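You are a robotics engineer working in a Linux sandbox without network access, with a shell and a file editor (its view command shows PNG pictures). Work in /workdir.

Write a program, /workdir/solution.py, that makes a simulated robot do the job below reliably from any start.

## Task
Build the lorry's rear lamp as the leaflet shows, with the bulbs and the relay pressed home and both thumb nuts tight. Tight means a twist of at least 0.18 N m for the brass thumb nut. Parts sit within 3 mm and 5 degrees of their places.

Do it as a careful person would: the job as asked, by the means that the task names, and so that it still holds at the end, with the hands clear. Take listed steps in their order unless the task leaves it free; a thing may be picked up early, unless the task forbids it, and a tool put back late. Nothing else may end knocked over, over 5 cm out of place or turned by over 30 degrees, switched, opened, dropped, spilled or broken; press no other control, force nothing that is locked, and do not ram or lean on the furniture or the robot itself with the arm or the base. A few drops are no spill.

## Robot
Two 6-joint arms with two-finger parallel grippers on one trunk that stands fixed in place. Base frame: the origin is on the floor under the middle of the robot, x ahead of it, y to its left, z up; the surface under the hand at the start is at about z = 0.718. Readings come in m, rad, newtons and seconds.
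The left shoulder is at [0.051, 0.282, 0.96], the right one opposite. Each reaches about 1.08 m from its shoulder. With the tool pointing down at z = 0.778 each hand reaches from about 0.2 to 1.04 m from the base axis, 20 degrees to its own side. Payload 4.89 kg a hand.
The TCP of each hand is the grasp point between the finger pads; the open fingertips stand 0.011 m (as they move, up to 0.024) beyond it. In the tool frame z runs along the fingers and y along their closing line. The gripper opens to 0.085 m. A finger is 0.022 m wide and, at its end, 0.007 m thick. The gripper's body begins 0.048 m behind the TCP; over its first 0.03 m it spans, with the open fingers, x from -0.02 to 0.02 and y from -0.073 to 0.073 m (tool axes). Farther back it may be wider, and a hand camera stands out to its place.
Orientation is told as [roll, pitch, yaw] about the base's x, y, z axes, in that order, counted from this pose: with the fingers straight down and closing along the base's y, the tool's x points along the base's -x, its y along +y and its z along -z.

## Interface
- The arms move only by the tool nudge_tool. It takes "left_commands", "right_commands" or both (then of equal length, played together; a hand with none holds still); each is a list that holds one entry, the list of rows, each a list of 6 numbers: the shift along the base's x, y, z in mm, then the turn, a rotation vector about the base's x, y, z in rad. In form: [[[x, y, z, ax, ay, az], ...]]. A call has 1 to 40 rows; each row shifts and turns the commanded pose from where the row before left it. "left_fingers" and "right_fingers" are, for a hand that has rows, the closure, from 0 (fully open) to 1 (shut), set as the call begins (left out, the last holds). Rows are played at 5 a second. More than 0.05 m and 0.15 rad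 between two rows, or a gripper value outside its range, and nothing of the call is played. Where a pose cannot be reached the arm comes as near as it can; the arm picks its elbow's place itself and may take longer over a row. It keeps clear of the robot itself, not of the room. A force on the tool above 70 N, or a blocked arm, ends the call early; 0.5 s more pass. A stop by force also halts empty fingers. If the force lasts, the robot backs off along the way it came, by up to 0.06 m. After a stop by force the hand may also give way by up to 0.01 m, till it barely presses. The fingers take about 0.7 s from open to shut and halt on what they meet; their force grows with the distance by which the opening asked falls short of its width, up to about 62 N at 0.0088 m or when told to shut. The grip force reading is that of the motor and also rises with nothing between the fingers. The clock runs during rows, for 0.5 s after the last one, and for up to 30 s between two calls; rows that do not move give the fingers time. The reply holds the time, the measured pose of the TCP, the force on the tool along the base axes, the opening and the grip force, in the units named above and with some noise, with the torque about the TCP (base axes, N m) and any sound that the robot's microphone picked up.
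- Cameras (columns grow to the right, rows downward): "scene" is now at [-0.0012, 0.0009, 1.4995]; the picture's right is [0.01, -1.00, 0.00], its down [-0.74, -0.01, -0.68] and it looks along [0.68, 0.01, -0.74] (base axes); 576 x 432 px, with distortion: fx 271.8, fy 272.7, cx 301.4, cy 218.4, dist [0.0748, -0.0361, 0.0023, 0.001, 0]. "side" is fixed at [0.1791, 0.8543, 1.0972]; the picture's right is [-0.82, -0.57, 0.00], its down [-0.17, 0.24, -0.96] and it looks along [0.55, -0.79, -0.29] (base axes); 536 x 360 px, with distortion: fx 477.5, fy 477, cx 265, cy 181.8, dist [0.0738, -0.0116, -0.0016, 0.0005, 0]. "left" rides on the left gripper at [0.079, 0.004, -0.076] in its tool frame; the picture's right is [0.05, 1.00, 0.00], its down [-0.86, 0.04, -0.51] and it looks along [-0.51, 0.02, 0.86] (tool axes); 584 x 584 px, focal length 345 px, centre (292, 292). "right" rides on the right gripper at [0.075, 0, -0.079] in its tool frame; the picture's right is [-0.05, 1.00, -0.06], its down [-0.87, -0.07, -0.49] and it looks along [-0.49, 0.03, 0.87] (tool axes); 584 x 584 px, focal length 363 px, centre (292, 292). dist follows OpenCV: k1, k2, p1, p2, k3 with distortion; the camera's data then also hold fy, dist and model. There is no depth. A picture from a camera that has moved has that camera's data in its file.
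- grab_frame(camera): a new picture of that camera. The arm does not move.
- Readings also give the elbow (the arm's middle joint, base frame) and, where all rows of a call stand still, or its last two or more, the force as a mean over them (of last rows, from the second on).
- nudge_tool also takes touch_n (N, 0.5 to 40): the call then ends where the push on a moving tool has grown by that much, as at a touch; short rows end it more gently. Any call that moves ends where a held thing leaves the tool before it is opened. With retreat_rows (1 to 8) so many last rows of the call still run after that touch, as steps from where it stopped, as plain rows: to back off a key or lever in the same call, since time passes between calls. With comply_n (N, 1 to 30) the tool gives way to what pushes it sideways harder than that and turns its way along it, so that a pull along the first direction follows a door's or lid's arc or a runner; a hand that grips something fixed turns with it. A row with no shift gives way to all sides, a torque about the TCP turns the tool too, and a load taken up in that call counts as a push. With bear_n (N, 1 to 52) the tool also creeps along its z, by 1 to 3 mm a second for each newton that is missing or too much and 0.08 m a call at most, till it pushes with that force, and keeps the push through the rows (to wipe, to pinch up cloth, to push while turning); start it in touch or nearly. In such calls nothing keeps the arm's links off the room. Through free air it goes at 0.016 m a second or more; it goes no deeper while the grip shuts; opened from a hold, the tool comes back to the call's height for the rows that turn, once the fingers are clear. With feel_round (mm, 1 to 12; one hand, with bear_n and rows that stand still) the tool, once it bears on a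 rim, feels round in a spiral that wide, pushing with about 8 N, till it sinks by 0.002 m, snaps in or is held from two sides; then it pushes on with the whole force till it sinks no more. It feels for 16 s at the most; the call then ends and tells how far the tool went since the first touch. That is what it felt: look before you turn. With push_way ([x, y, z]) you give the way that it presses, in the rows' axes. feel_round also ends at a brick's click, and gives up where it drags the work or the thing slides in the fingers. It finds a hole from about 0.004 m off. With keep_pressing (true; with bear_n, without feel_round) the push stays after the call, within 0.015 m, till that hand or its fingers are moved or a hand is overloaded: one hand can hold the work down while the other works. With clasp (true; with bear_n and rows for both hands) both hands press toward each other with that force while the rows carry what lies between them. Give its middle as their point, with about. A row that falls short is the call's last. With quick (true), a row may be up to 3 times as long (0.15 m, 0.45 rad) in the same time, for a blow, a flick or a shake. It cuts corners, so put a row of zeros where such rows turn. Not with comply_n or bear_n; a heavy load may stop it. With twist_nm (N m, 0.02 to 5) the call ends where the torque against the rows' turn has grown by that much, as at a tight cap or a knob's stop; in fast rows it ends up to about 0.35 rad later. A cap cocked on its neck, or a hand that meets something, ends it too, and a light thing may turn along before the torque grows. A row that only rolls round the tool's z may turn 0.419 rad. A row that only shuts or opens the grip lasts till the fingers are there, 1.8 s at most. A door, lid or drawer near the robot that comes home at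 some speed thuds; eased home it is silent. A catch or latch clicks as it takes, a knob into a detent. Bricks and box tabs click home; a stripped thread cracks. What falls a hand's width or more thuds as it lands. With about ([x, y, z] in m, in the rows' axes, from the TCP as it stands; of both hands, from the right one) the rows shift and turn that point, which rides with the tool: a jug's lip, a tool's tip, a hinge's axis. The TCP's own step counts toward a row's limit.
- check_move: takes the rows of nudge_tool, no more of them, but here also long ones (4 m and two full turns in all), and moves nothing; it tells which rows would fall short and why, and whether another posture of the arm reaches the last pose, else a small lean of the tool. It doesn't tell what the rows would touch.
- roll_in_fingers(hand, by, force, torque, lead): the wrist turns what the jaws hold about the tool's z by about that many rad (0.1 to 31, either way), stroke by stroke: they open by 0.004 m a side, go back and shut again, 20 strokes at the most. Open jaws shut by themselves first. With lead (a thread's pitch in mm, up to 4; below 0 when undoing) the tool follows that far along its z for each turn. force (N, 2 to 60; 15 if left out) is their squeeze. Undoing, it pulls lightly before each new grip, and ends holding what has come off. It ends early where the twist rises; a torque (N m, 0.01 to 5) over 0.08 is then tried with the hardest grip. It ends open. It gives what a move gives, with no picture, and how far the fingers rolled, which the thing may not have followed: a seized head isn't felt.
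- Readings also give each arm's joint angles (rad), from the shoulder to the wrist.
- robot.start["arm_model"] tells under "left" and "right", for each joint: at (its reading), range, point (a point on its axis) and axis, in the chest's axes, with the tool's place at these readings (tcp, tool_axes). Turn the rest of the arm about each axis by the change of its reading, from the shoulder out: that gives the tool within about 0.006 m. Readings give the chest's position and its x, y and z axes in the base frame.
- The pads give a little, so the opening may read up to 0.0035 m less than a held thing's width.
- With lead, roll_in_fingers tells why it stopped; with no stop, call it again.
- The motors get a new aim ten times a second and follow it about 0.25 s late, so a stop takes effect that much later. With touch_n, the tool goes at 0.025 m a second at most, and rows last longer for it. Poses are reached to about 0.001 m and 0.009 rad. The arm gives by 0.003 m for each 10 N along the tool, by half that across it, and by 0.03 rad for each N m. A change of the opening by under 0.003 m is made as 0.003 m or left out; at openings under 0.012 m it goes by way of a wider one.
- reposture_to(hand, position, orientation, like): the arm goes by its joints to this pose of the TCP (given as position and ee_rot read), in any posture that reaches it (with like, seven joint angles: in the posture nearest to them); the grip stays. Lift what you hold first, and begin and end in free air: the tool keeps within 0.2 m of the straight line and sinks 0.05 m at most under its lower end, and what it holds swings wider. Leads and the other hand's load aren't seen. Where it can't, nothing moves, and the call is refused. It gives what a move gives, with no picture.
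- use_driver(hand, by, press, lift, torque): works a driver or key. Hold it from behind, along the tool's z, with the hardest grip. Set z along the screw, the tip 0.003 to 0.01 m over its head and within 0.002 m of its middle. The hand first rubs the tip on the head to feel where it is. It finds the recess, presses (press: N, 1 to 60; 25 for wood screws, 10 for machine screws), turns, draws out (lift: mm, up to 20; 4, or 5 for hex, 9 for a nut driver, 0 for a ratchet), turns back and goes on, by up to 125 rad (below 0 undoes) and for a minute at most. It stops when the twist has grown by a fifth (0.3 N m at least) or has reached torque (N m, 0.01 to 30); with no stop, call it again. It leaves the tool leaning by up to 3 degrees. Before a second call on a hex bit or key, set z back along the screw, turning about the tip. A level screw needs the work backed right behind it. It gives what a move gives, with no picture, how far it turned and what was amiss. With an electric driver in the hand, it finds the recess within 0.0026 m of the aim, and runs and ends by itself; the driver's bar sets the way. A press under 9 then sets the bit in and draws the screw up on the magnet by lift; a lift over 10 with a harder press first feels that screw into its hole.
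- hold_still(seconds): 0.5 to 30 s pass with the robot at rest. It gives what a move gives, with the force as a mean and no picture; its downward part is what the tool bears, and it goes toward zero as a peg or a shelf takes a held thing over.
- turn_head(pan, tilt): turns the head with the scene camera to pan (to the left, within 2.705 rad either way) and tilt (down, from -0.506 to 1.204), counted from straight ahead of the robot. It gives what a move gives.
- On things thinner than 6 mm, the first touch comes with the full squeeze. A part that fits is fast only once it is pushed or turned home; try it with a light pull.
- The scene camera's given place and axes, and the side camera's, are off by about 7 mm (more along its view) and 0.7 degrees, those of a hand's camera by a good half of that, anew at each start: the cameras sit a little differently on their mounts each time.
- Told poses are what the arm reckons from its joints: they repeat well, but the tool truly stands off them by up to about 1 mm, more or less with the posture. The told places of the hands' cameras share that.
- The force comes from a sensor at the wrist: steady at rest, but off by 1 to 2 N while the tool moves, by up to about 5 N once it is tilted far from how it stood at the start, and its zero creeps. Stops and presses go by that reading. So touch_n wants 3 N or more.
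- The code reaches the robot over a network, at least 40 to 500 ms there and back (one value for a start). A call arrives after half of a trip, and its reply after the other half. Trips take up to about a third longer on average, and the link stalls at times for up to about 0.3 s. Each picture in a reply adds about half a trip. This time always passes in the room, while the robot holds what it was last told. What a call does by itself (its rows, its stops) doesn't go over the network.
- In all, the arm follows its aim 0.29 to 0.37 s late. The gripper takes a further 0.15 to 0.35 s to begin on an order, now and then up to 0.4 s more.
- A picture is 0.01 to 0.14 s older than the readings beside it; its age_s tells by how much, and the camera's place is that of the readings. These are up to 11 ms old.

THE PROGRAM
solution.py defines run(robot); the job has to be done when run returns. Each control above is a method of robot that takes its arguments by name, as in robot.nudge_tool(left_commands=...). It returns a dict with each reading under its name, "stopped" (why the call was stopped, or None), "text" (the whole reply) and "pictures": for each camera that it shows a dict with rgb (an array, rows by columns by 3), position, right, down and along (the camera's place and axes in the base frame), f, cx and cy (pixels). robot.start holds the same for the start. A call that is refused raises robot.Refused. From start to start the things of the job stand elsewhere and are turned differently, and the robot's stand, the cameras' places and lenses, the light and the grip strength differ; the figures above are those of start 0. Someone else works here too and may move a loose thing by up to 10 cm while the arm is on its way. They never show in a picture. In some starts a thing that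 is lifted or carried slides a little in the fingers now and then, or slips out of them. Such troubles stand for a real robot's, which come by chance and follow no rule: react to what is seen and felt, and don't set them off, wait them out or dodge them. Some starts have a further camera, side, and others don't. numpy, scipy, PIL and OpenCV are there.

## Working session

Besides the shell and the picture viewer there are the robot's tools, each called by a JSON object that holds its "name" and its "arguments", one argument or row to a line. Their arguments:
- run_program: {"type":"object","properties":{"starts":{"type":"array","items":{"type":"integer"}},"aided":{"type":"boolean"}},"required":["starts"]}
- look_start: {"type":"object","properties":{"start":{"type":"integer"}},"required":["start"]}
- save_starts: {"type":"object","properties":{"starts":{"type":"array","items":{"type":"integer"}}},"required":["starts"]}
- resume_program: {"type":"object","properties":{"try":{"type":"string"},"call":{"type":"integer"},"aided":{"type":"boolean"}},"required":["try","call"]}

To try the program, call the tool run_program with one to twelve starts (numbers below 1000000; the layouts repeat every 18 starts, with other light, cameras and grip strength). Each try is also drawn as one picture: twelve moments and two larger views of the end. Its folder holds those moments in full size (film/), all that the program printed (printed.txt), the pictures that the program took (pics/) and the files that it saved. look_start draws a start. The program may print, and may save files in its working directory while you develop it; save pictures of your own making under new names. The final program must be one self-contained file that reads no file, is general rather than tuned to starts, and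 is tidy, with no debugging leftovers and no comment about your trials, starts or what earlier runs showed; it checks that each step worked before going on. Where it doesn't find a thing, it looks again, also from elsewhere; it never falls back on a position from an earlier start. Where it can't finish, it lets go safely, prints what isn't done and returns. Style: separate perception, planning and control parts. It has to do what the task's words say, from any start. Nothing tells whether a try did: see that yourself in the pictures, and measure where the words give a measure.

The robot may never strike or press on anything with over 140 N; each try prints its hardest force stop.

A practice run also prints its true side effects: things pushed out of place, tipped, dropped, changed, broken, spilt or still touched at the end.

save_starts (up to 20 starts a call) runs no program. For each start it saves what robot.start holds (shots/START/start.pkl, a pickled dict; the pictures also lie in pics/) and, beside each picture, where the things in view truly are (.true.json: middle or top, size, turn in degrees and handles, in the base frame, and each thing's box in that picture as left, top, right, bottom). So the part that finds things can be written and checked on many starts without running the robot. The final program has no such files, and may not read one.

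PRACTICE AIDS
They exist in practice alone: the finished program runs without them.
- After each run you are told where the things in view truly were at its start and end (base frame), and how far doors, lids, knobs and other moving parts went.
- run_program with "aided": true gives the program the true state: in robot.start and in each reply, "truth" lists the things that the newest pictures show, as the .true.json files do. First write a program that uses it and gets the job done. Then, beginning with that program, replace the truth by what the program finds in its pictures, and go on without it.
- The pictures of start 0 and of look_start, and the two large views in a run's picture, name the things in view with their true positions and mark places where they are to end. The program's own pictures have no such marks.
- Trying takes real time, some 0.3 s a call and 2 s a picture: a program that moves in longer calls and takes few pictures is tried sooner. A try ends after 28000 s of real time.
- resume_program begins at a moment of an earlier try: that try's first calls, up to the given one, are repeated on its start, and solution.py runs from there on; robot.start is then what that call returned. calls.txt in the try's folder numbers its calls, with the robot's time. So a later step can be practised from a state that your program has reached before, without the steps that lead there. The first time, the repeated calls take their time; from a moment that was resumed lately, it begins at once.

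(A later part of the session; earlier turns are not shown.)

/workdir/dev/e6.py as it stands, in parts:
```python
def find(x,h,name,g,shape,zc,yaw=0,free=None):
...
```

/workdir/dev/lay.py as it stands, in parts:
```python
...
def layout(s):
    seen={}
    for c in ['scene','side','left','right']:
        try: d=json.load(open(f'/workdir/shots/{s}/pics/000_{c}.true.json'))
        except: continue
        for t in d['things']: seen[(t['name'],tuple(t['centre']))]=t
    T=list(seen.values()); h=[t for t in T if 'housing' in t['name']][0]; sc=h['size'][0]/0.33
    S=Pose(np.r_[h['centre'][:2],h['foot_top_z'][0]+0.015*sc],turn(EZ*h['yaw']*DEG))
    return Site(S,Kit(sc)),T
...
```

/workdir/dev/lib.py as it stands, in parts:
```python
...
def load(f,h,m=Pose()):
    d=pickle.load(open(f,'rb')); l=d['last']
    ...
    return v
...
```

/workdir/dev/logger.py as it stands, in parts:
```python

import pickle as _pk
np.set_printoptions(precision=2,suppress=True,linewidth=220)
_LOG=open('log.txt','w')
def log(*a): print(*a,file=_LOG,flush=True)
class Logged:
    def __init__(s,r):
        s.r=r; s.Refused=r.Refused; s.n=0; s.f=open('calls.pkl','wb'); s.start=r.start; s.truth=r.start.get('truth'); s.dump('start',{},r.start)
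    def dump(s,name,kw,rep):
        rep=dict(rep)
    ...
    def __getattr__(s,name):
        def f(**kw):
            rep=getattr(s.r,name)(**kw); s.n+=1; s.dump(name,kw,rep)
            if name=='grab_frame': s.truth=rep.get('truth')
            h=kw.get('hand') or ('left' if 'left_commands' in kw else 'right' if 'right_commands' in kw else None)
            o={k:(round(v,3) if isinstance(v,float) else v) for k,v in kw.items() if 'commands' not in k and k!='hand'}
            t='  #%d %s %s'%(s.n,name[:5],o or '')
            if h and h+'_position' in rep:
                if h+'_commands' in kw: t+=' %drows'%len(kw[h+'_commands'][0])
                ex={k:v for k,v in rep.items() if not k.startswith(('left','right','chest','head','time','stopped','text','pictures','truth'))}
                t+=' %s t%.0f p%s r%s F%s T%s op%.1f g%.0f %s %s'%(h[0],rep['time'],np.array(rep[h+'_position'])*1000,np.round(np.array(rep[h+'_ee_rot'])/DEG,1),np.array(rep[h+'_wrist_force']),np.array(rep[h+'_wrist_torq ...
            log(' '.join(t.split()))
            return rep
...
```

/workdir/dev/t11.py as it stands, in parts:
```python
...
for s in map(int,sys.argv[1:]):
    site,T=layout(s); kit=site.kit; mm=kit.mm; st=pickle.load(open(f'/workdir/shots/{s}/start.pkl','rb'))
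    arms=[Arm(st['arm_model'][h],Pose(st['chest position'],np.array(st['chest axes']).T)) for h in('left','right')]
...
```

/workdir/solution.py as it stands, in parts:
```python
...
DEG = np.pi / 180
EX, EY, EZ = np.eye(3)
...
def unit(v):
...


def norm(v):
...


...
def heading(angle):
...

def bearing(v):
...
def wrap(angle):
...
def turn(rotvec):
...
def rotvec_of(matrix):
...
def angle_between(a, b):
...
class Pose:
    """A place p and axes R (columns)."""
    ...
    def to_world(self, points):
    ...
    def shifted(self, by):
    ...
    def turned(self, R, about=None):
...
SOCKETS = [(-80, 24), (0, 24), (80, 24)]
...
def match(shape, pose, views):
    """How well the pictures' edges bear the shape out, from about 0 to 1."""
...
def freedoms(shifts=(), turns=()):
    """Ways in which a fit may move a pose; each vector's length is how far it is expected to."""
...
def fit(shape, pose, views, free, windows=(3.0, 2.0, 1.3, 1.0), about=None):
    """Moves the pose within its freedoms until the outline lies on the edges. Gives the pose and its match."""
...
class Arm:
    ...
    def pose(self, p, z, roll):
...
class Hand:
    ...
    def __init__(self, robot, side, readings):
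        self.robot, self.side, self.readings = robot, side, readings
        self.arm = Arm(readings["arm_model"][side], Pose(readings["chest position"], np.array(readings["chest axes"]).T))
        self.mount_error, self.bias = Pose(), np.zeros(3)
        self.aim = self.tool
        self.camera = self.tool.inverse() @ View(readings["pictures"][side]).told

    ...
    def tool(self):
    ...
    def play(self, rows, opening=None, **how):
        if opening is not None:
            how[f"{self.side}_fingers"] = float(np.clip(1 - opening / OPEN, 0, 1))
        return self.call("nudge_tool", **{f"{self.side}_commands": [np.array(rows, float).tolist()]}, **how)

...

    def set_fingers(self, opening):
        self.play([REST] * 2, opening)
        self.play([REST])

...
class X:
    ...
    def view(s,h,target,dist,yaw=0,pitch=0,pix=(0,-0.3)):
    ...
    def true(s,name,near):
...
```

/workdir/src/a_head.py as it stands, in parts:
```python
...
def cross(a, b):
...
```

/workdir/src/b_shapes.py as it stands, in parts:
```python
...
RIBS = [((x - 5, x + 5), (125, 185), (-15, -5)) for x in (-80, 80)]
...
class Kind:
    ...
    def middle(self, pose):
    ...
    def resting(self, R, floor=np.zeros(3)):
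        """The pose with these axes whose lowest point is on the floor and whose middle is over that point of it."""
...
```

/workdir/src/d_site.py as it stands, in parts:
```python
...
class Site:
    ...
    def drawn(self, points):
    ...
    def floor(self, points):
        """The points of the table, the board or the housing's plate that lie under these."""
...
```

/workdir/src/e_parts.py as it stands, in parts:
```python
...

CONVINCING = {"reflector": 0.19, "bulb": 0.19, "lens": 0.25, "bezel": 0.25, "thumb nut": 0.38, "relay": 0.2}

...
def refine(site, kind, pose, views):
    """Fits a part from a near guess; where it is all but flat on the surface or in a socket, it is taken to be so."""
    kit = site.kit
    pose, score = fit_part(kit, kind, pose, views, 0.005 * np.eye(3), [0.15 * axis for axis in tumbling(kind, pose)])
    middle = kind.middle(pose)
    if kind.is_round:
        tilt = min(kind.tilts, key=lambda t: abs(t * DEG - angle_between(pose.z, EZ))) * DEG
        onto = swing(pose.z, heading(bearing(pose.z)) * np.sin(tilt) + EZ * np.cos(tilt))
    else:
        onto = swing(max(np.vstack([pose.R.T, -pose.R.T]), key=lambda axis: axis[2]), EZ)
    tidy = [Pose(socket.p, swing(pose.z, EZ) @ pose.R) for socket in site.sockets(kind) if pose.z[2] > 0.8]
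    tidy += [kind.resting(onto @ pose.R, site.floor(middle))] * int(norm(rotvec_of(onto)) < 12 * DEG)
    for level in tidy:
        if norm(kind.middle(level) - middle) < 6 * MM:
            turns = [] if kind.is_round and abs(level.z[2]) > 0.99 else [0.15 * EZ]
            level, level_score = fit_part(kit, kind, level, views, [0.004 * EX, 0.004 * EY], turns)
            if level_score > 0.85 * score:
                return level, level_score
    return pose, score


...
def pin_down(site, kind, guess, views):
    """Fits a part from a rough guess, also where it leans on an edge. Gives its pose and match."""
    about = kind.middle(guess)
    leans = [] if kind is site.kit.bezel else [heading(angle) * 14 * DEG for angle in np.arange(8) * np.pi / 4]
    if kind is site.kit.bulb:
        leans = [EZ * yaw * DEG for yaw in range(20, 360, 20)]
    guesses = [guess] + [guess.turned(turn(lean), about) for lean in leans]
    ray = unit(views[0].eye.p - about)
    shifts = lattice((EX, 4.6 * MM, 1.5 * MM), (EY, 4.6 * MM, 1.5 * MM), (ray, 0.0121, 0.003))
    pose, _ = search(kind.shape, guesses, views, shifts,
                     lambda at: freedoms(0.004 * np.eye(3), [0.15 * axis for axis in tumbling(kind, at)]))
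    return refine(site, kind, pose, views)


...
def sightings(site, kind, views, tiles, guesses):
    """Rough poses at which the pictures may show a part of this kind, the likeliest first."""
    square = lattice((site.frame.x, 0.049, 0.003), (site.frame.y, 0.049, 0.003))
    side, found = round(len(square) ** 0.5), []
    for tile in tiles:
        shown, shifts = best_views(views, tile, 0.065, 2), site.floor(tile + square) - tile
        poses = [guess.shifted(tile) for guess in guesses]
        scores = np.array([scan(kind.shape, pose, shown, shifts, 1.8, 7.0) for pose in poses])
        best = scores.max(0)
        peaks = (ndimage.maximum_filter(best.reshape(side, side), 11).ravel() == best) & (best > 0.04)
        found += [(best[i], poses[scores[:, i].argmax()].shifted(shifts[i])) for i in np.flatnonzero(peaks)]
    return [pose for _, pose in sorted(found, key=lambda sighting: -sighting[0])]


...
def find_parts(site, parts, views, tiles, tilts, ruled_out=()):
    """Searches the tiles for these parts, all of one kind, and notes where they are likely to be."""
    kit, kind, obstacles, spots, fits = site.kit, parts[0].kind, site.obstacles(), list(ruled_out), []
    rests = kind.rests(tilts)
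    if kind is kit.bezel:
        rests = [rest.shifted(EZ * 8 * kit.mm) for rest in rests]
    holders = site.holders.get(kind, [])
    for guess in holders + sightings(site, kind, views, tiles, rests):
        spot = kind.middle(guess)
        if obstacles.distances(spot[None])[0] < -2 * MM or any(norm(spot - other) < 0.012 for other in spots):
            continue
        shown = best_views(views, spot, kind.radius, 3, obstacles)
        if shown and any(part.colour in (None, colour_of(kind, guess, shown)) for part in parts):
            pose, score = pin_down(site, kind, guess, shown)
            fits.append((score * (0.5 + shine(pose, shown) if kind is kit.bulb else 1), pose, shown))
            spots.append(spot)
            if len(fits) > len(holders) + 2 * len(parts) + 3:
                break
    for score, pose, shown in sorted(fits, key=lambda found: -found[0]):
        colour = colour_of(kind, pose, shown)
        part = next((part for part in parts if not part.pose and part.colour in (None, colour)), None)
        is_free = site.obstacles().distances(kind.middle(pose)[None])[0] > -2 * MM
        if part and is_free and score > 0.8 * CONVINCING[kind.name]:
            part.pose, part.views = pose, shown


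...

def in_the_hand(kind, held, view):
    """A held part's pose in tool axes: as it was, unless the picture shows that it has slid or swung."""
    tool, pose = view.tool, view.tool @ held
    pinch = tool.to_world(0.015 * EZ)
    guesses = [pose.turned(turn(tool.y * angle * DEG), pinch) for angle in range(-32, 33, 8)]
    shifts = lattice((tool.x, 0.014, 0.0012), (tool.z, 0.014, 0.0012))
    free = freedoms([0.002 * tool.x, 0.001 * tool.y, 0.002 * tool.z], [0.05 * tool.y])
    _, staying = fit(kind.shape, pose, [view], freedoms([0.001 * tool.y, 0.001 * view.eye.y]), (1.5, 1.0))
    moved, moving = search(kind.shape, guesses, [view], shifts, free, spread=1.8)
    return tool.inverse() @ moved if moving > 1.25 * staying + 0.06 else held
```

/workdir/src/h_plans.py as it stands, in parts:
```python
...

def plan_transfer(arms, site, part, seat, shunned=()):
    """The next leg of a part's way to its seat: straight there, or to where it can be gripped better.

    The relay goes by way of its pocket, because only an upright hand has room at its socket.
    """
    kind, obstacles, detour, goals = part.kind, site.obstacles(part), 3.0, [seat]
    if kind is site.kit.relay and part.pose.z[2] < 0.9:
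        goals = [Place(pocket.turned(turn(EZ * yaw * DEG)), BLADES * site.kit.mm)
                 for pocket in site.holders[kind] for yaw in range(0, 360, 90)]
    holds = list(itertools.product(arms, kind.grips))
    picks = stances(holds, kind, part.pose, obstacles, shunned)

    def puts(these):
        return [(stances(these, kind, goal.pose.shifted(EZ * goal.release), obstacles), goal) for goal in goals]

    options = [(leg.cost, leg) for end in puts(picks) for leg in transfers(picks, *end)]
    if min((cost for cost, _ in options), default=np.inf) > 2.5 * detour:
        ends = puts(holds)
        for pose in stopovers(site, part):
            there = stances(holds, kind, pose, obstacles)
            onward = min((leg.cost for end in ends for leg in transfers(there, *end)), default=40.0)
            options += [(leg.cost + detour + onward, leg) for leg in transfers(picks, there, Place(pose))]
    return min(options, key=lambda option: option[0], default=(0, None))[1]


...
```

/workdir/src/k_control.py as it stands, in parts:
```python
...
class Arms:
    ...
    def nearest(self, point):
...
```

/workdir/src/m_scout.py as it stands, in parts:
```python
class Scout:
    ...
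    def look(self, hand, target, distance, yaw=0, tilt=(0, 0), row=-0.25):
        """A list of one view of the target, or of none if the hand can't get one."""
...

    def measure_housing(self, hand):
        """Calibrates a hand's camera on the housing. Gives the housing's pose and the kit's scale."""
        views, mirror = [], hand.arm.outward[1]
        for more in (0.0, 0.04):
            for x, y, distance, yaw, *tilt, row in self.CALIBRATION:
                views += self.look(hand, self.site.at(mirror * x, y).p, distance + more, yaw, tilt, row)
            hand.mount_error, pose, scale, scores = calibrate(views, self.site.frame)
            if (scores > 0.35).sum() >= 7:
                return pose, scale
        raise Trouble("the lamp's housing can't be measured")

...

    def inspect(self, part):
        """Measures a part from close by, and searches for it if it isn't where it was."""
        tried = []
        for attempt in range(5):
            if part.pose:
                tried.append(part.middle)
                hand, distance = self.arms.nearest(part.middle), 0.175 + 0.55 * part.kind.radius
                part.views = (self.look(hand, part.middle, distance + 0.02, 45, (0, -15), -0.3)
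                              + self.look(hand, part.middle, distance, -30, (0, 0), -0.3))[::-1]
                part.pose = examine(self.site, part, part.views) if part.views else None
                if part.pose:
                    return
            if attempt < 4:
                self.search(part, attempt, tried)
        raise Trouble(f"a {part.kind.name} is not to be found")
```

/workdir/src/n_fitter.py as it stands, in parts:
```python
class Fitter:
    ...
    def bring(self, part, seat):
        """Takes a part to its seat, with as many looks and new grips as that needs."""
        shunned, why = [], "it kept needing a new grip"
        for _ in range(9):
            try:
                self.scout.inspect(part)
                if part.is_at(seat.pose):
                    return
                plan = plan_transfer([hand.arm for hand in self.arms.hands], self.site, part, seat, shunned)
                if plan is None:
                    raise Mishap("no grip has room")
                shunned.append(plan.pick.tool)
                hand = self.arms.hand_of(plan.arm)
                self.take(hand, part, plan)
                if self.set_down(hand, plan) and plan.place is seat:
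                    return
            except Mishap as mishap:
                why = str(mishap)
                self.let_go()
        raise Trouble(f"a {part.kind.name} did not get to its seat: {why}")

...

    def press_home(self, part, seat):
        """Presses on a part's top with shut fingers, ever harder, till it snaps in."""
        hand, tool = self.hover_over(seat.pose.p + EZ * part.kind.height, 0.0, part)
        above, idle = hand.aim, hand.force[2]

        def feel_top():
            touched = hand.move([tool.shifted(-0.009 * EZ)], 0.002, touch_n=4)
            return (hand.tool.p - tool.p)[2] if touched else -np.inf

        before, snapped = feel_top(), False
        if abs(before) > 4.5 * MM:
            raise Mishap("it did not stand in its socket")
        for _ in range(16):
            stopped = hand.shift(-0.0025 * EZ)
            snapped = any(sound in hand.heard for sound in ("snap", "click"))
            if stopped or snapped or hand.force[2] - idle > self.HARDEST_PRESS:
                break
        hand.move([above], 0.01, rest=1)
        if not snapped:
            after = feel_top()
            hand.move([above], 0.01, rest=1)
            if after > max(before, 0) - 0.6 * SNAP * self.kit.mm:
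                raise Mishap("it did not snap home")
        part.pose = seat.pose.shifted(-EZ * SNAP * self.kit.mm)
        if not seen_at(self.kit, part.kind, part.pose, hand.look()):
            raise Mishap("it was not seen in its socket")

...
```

```bash
cd /workdir && python3 - <<'E'
p='src/e_parts.py'; s=open(p).read()
s=s.replace("* int(norm(rotvec_of(onto)) < 12 * DEG)","* int(norm(rotvec_of(onto)) < (10 if kind is kit.bulb else 25) * DEG)")
s=s.replace("if level_score > 0.85 * score:","if level_score > (0.6 if kind is kit.bulb else 0.82) * score:")
a=s.index("    about = kind.middle(guess)\n"); b=s.index("    ray = unit(views[0].eye.p - about)")
s=s[:a]+'''    about, starts = kind.middle(guess), [guess]
    leans = [heading(angle) * 14 * DEG for angle in np.arange(8) * np.pi / 4]
    if kind is site.kit.bulb:
        leans = [EZ * yaw * DEG for yaw in range(20, 360, 20)]
    elif kind is site.kit.bezel:
        leans = [EZ * yaw * DEG for yaw in (-2.5, -1.2, 1.2, 2.5)]
        starts = [guess.shifted(guess.x * x * site.kit.mm) for x, _ in SOCKETS]
    guesses = starts + [start.turned(turn(lean), about) for start in starts for lean in leans]
'''+s[b:]
s=s.replace("rests = [rest.shifted(EZ * 8 * kit.mm) for rest in rests]","rests = [rest.shifted(EZ * np.ptp(RIBS[0][2]) * kit.mm) for rest in rests]")
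open(p,'w').write(s)
p='src/m_scout.py'; s=open(p).read()
a=s.index("                hand, distance = self.arms.nearest"); b=s.index("                part.pose = examine")
s=s[:a]+"                part.views = self.close_ups(part)\n"+s[b:]
s=s.replace('''    def inspect(self, part):''','''    def close_ups(self, part):
        """A steep view of a part, and a slanting one from the side on which its tilt shows best."""
        hand, distance = self.arms.nearest(part.middle), 0.175 + 0.55 * part.kind.radius
        across = hand.arm.outward[1] * wrap(2 * bearing(part.pose.z) + np.pi) / 2 / DEG
        yaw = across if abs(part.pose.z[2]) < 0.7 else 30
        slanting = self.look(hand, part.middle, distance + 0.02, yaw, (0, -20), -0.2)
        return self.look(hand, part.middle, distance, yaw - np.copysign(70, yaw), (0, 0), -0.3) + slanting

    def inspect(self, part):''')
open(p,'w').write(s)
E
cat > dev/trace.py <<'E'

import time as _time
MID={'bezel':5,'lens':28,'reflector':13,'relay':9.5,'thumb nut':7.5,'bulb':23.5}
_R=[None]; _SITE=[None]
def vs_truth(kind,pose):
    if pose is None: return 'None'
    site=_SITE[0]; m=pose.to_world([0,0,MID[kind.name]*site.kit.mm]); ts=[t for t in (_R[0].truth or []) if kind.name in t['name']]
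    o='at%s t%.0f'%(site.drawn(m).round(1),angle_between(pose.z,EZ)/DEG)
    if ts:
        t=min(ts,key=lambda t:norm(m-t['centre'])); o+=' err%s T%s'%(((m-t['centre'])*1000).round(1),t['tilt'])
    return ' '.join(o.split())
def _wrap(owner,name,after=None,before=None):
    f=owner[name] if isinstance(owner,dict) else getattr(owner,name)
    def g(*a,**k):
        if before: before(*a,**k)
        t=_time.process_time()
        try: r=f(*a,**k)
        except (Mishap,Trouble) as e:
            log('!!',name,type(e).__name__,e,'#%d'%_R[0].n); raise
        if after: after(r,*a,**k)
        return r
    owner.__setitem__(name,g) if isinstance(owner,dict) else setattr(owner,name,g)
G=globals()
def _n(): return '#%d'%_R[0].n
def _ex(r,site,part,views): _SITE[0]=site; log('EXAMINE',_n(),part.kind.name,vs_truth(part.kind,r),'s%.2f'%match(part.kind.shape,r,views) if r else 'was '+vs_truth(part.kind,part.pose)); _keep('examine',kind=part.kind.name,guess=part.pose,pose=r)
_wrap(G,'examine',_ex)
def _seen(r,kit,kind,pose,view):
    shape=kit.globe if kind is kit.bulb else kind.shape; ray=unit(kind.middle(pose)-view.eye.p); ac=unit(cross(ray,view.eye.y))
    P,s=fit(shape,pose,[view],freedoms([0.002*ac,0.002*cross(ray,ac)]))
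    log('SEEN' if r else 'NOTSEEN',_n(),kind.name,vs_truth(kind,pose),'s%.2f'%s,((P.p-pose.p)*1000).round(1)); _keep('seen',kind=kind.name,pose=pose,r=r)
_wrap(G,'seen_at',_seen)
def _inh(r,kind,held,view):
    log('INHAND',_n(),kind.name,vs_truth(kind,view.tool@held),'s%.2f'%match(kind.shape,view.tool@held,[view]),'' if r is held else 'MOVED '+vs_truth(kind,view.tool@r)+' s%.2f'%match(kind.shape,view.tool@r,[view])); _keep('inhand',kind=kind.name,held=held,pose=r)
_wrap(G,'in_the_hand',_inh)
def _pl(p,arms,site,part,seat,shunned=()):
    log('PLAN',part.kind.name,p and '%s c%.1f tilt%d/%d w%.0f op%.0f/%.0f %s'%('LR'[arms.index(p.arm)],p.cost,round(angle_between(p.pick.tool.z,-EZ)/DEG),round(angle_between(p.put.tool.z,-EZ)/DEG),p.grip.width*1000,p.pick.opening*1000,p.put.opening*1000,'seat' if p.place is seat else site.drawn(p.place.pose.p).round()))
_wrap(G,'plan_transfer',_pl)
_KF=open('keep.pkl','wb')
def _keep(what,**k): _pk.dump((what,_R[0].n,{a:((b.p,b.R) if isinstance(b,Pose) else b) for a,b in k.items()}),_KF); _KF.flush()
def _su(site,sc):
    _SITE[0]=site; log('SITE',site.frame.p*1000,bearing(site.frame.x)/DEG,site.kit.scale,[h.bias*1000 for h in sc.arms.hands])
    _keep('site',frame=site.frame,scale=site.kit.scale,**{h.side:h.mount_error for h in sc.arms.hands},bias={h.side:h.bias for h in sc.arms.hands})
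    keep=_R[0].truth; _R[0].truth=list(_R[0].all.values())
    for p in site.parts: log('FOUND',p.kind.name,vs_truth(p.kind,p.pose))
    _R[0].truth=keep
_wrap(Scout,'set_up',_su)
_wrap(Scout,'measure_housing',lambda r,s,h:log('CAL',_n(),h.side,r[0].p*1000,bearing(r[0].x)/DEG,r[1]))
_wrap(Scout,'search',lambda r,s,part,attempt,tried:log('SEARCH',_n(),attempt,part.kind.name,vs_truth(part.kind,part.pose)))
for _m in ('take','set_down','press_home','tighten','bring'): _wrap(Fitter,_m)
_wrap(Fitter,'lower',lambda r,s,hand,tool,rim,reach:log('LOWER',_n(),r,((hand.tool.p-tool.p)*1000).round(1)))
_wrap(G,'do_step',before=lambda f,kind,colour,seat:log('==== STEP',kind.name,colour or '',_n(),'t%.0f'%f.arms.hands[0].readings['time']))
_run=run
def run(robot):
    _R[0]=Logged(robot)
    try: _run(_R[0])
    except Exception:
        import traceback; log(traceback.format_exc()); raise
    log('END')
E
python3 - <<'E'
p='/workdir/dev/logger.py'; s=open(p).read()
s=s.replace("s.r=r; s.Refused","s.all={}; s.r=r; s.Refused").replace("if name=='grab_frame': s.truth=rep.get('truth')","if name=='grab_frame': s.truth=rep.get('truth'); s.all.update({(t['name'],tuple(t['centre'])):t for t in s.truth or []})")
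open(p,'w').write(s)
E
cat > dev/mk.sh <<'E'
cd /workdir; if [ "$1" = final ]; then cat src/*.py > solution.py; else cat src/*.py dev/logger.py dev/trace.py $1 > solution.py; fi; python3 -m py_compile solution.py
E
cat > dev/fake.py <<'E'
# dry run of solution.py with an ideal kinematic robot, stale pictures and stubbed perception (catches crashes only)
import sys,os,pickle,json,numpy as np
from scipy.spatial.transform import Rotation as Rt
s=int(sys.argv[1]); chaos=float(sys.argv[2]) if len(sys.argv)>2 else 0; st=pickle.load(open(f'/workdir/shots/{s}/start.pkl','rb')); rng=np.random.default_rng(s)
truth=list({(t['name'],tuple(t['centre'])):t for c in ('scene','left','right') for t in json.load(open(f'/workdir/shots/{s}/pics/000_{c}.true.json'))['things']}.values())
class Fake:
    class Refused(Exception): pass
    def __init__(f): f.start=dict(st,truth=truth); f.r={k:v for k,v in st.items() if k not in('pictures','arm_model')}; f.pics=0
    def nudge_tool(f,**kw):
        stop=None; fr=sys._getframe(); names=[]
        while fr: names.append(fr.f_code.co_name); fr=fr.f_back
        for h in ('left','right'):
            if h+'_commands' in kw:
                rows=np.array(kw[h+'_commands'][0]); k=3 if kw.get('quick') else 1
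                assert len(rows)<=40 and np.linalg.norm(rows[:,:3],axis=1).max()<=50*k and np.linalg.norm(rows[:,3:],axis=1).max()<=.15*k,rows
                R=Rt.from_euler('xyz',f.r[h+'_ee_rot']); d=rows[:,:3].sum(0)/1000
                for r in rows: R=Rt.from_rotvec(r[3:])*R
                if kw.get('touch_n') and (('lower' in names and 'shift' in names) or 'feel_top' in names): d[2]+=0.008+0.015*(rng.random()<chaos*3); stop='touch'
                f.r[h+'_ee_rot']=list(R.as_euler('xyz')); f.r[h+'_position']=list(np.array(f.r[h+'_position'])+d); f.r['time']+=len(rows)*.2+.8
                if h+'_fingers' in kw:
                    grip='take' in names and 'set_fingers' in names
                    f.r[h+'_opening']=.085*(1-kw[h+'_fingers'])+0.005*grip; f.r[h+'_gripper_force']=20*grip
                elif rng.random()<chaos: f.r[h+'_gripper_force']=0
        return dict(f.r,stopped=stop,heard='snap' if rng.random()<.3 else None)
    def hold_still(f,**kw): return dict(f.r,stopped=None)
    def turn_head(f,**kw): return dict(f.r,stopped=None)
    def roll_in_fingers(f,**kw): return dict(f.r,stopped='the twist at the wrist rose to the torque asked for' if rng.random()<.5 else None,**{'fingers rolled':20})
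    def grab_frame(f,camera): f.pics+=1; return dict(pictures={camera:st['pictures'][camera]},truth=truth)
os.makedirs('/tmp/fk%d'%s,exist_ok=True); os.chdir('/tmp/fk%d'%s); g={}
src=open('/workdir/solution.py').read(); stub='''
_h=[t for t in TRUTH if 'housing' in t['name']][0]; _sc=_h['size'][0]/0.33; _S=Pose(np.r_[_h['centre'][:2],_h['foot_top_z'][0]+0.015*_sc],turn(EZ*_h['yaw']*DEG))
def calibrate(views,guess): return Pose(),_S,_sc,np.ones(len(views))
def find_parts(site,parts,*a,**k):
    for p,t in zip(parts,sorted([t for t in TRUTH if parts[0].kind.name in t['name']],key=lambda t:t['name'])):
        p.pose=p.kind.resting(turn(EZ*t['yaw']*DEG)@turn(EY*p.kind.tilts[0]*DEG),site.floor(np.array(t['centre']))+EZ*0.01*(p.kind.name=='bezel'))
def examine(site,part,views): return part.pose if RNG.random()>CHAOS else None
def _ok(f,r): return lambda *a:(f(*a),r(*a))[1]
seen_at=_ok(seen_at,lambda *a:RNG.random()>CHAOS); in_the_hand=_ok(in_the_hand,lambda *a:[x for x in a if isinstance(x,Pose)][0])
'''
i=src.find('\nimport pickle as _pk'); i=len(src) if i<0 else i
g.update(TRUTH=truth,RNG=rng,CHAOS=chaos); exec(compile(src[:i],'/workdir/solution.py','exec'),g); exec(stub,g); exec(src[i:],g); r=Fake(); g['run'](r); print('time',r.r['time'],'pics',r.pics)
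E
sh dev/mk.sh && (time python3 dev/fake.py 0 & python3 dev/fake.py 3 0.06; wait) 2>&1 | tail -30
```

```text
Stopped: a bulb did not get to its seat: no grip has room.
Not done: right bulb, left lens, middle lens, right lens, bezel, left thumb nut, right thumb nut, relay.
time 349.79999999999984 pics 88

real	0m41.303s
user	0m40.390s
sys	0m0.206s
The lamp is built.
time 908.6000000000004 pics 188
```

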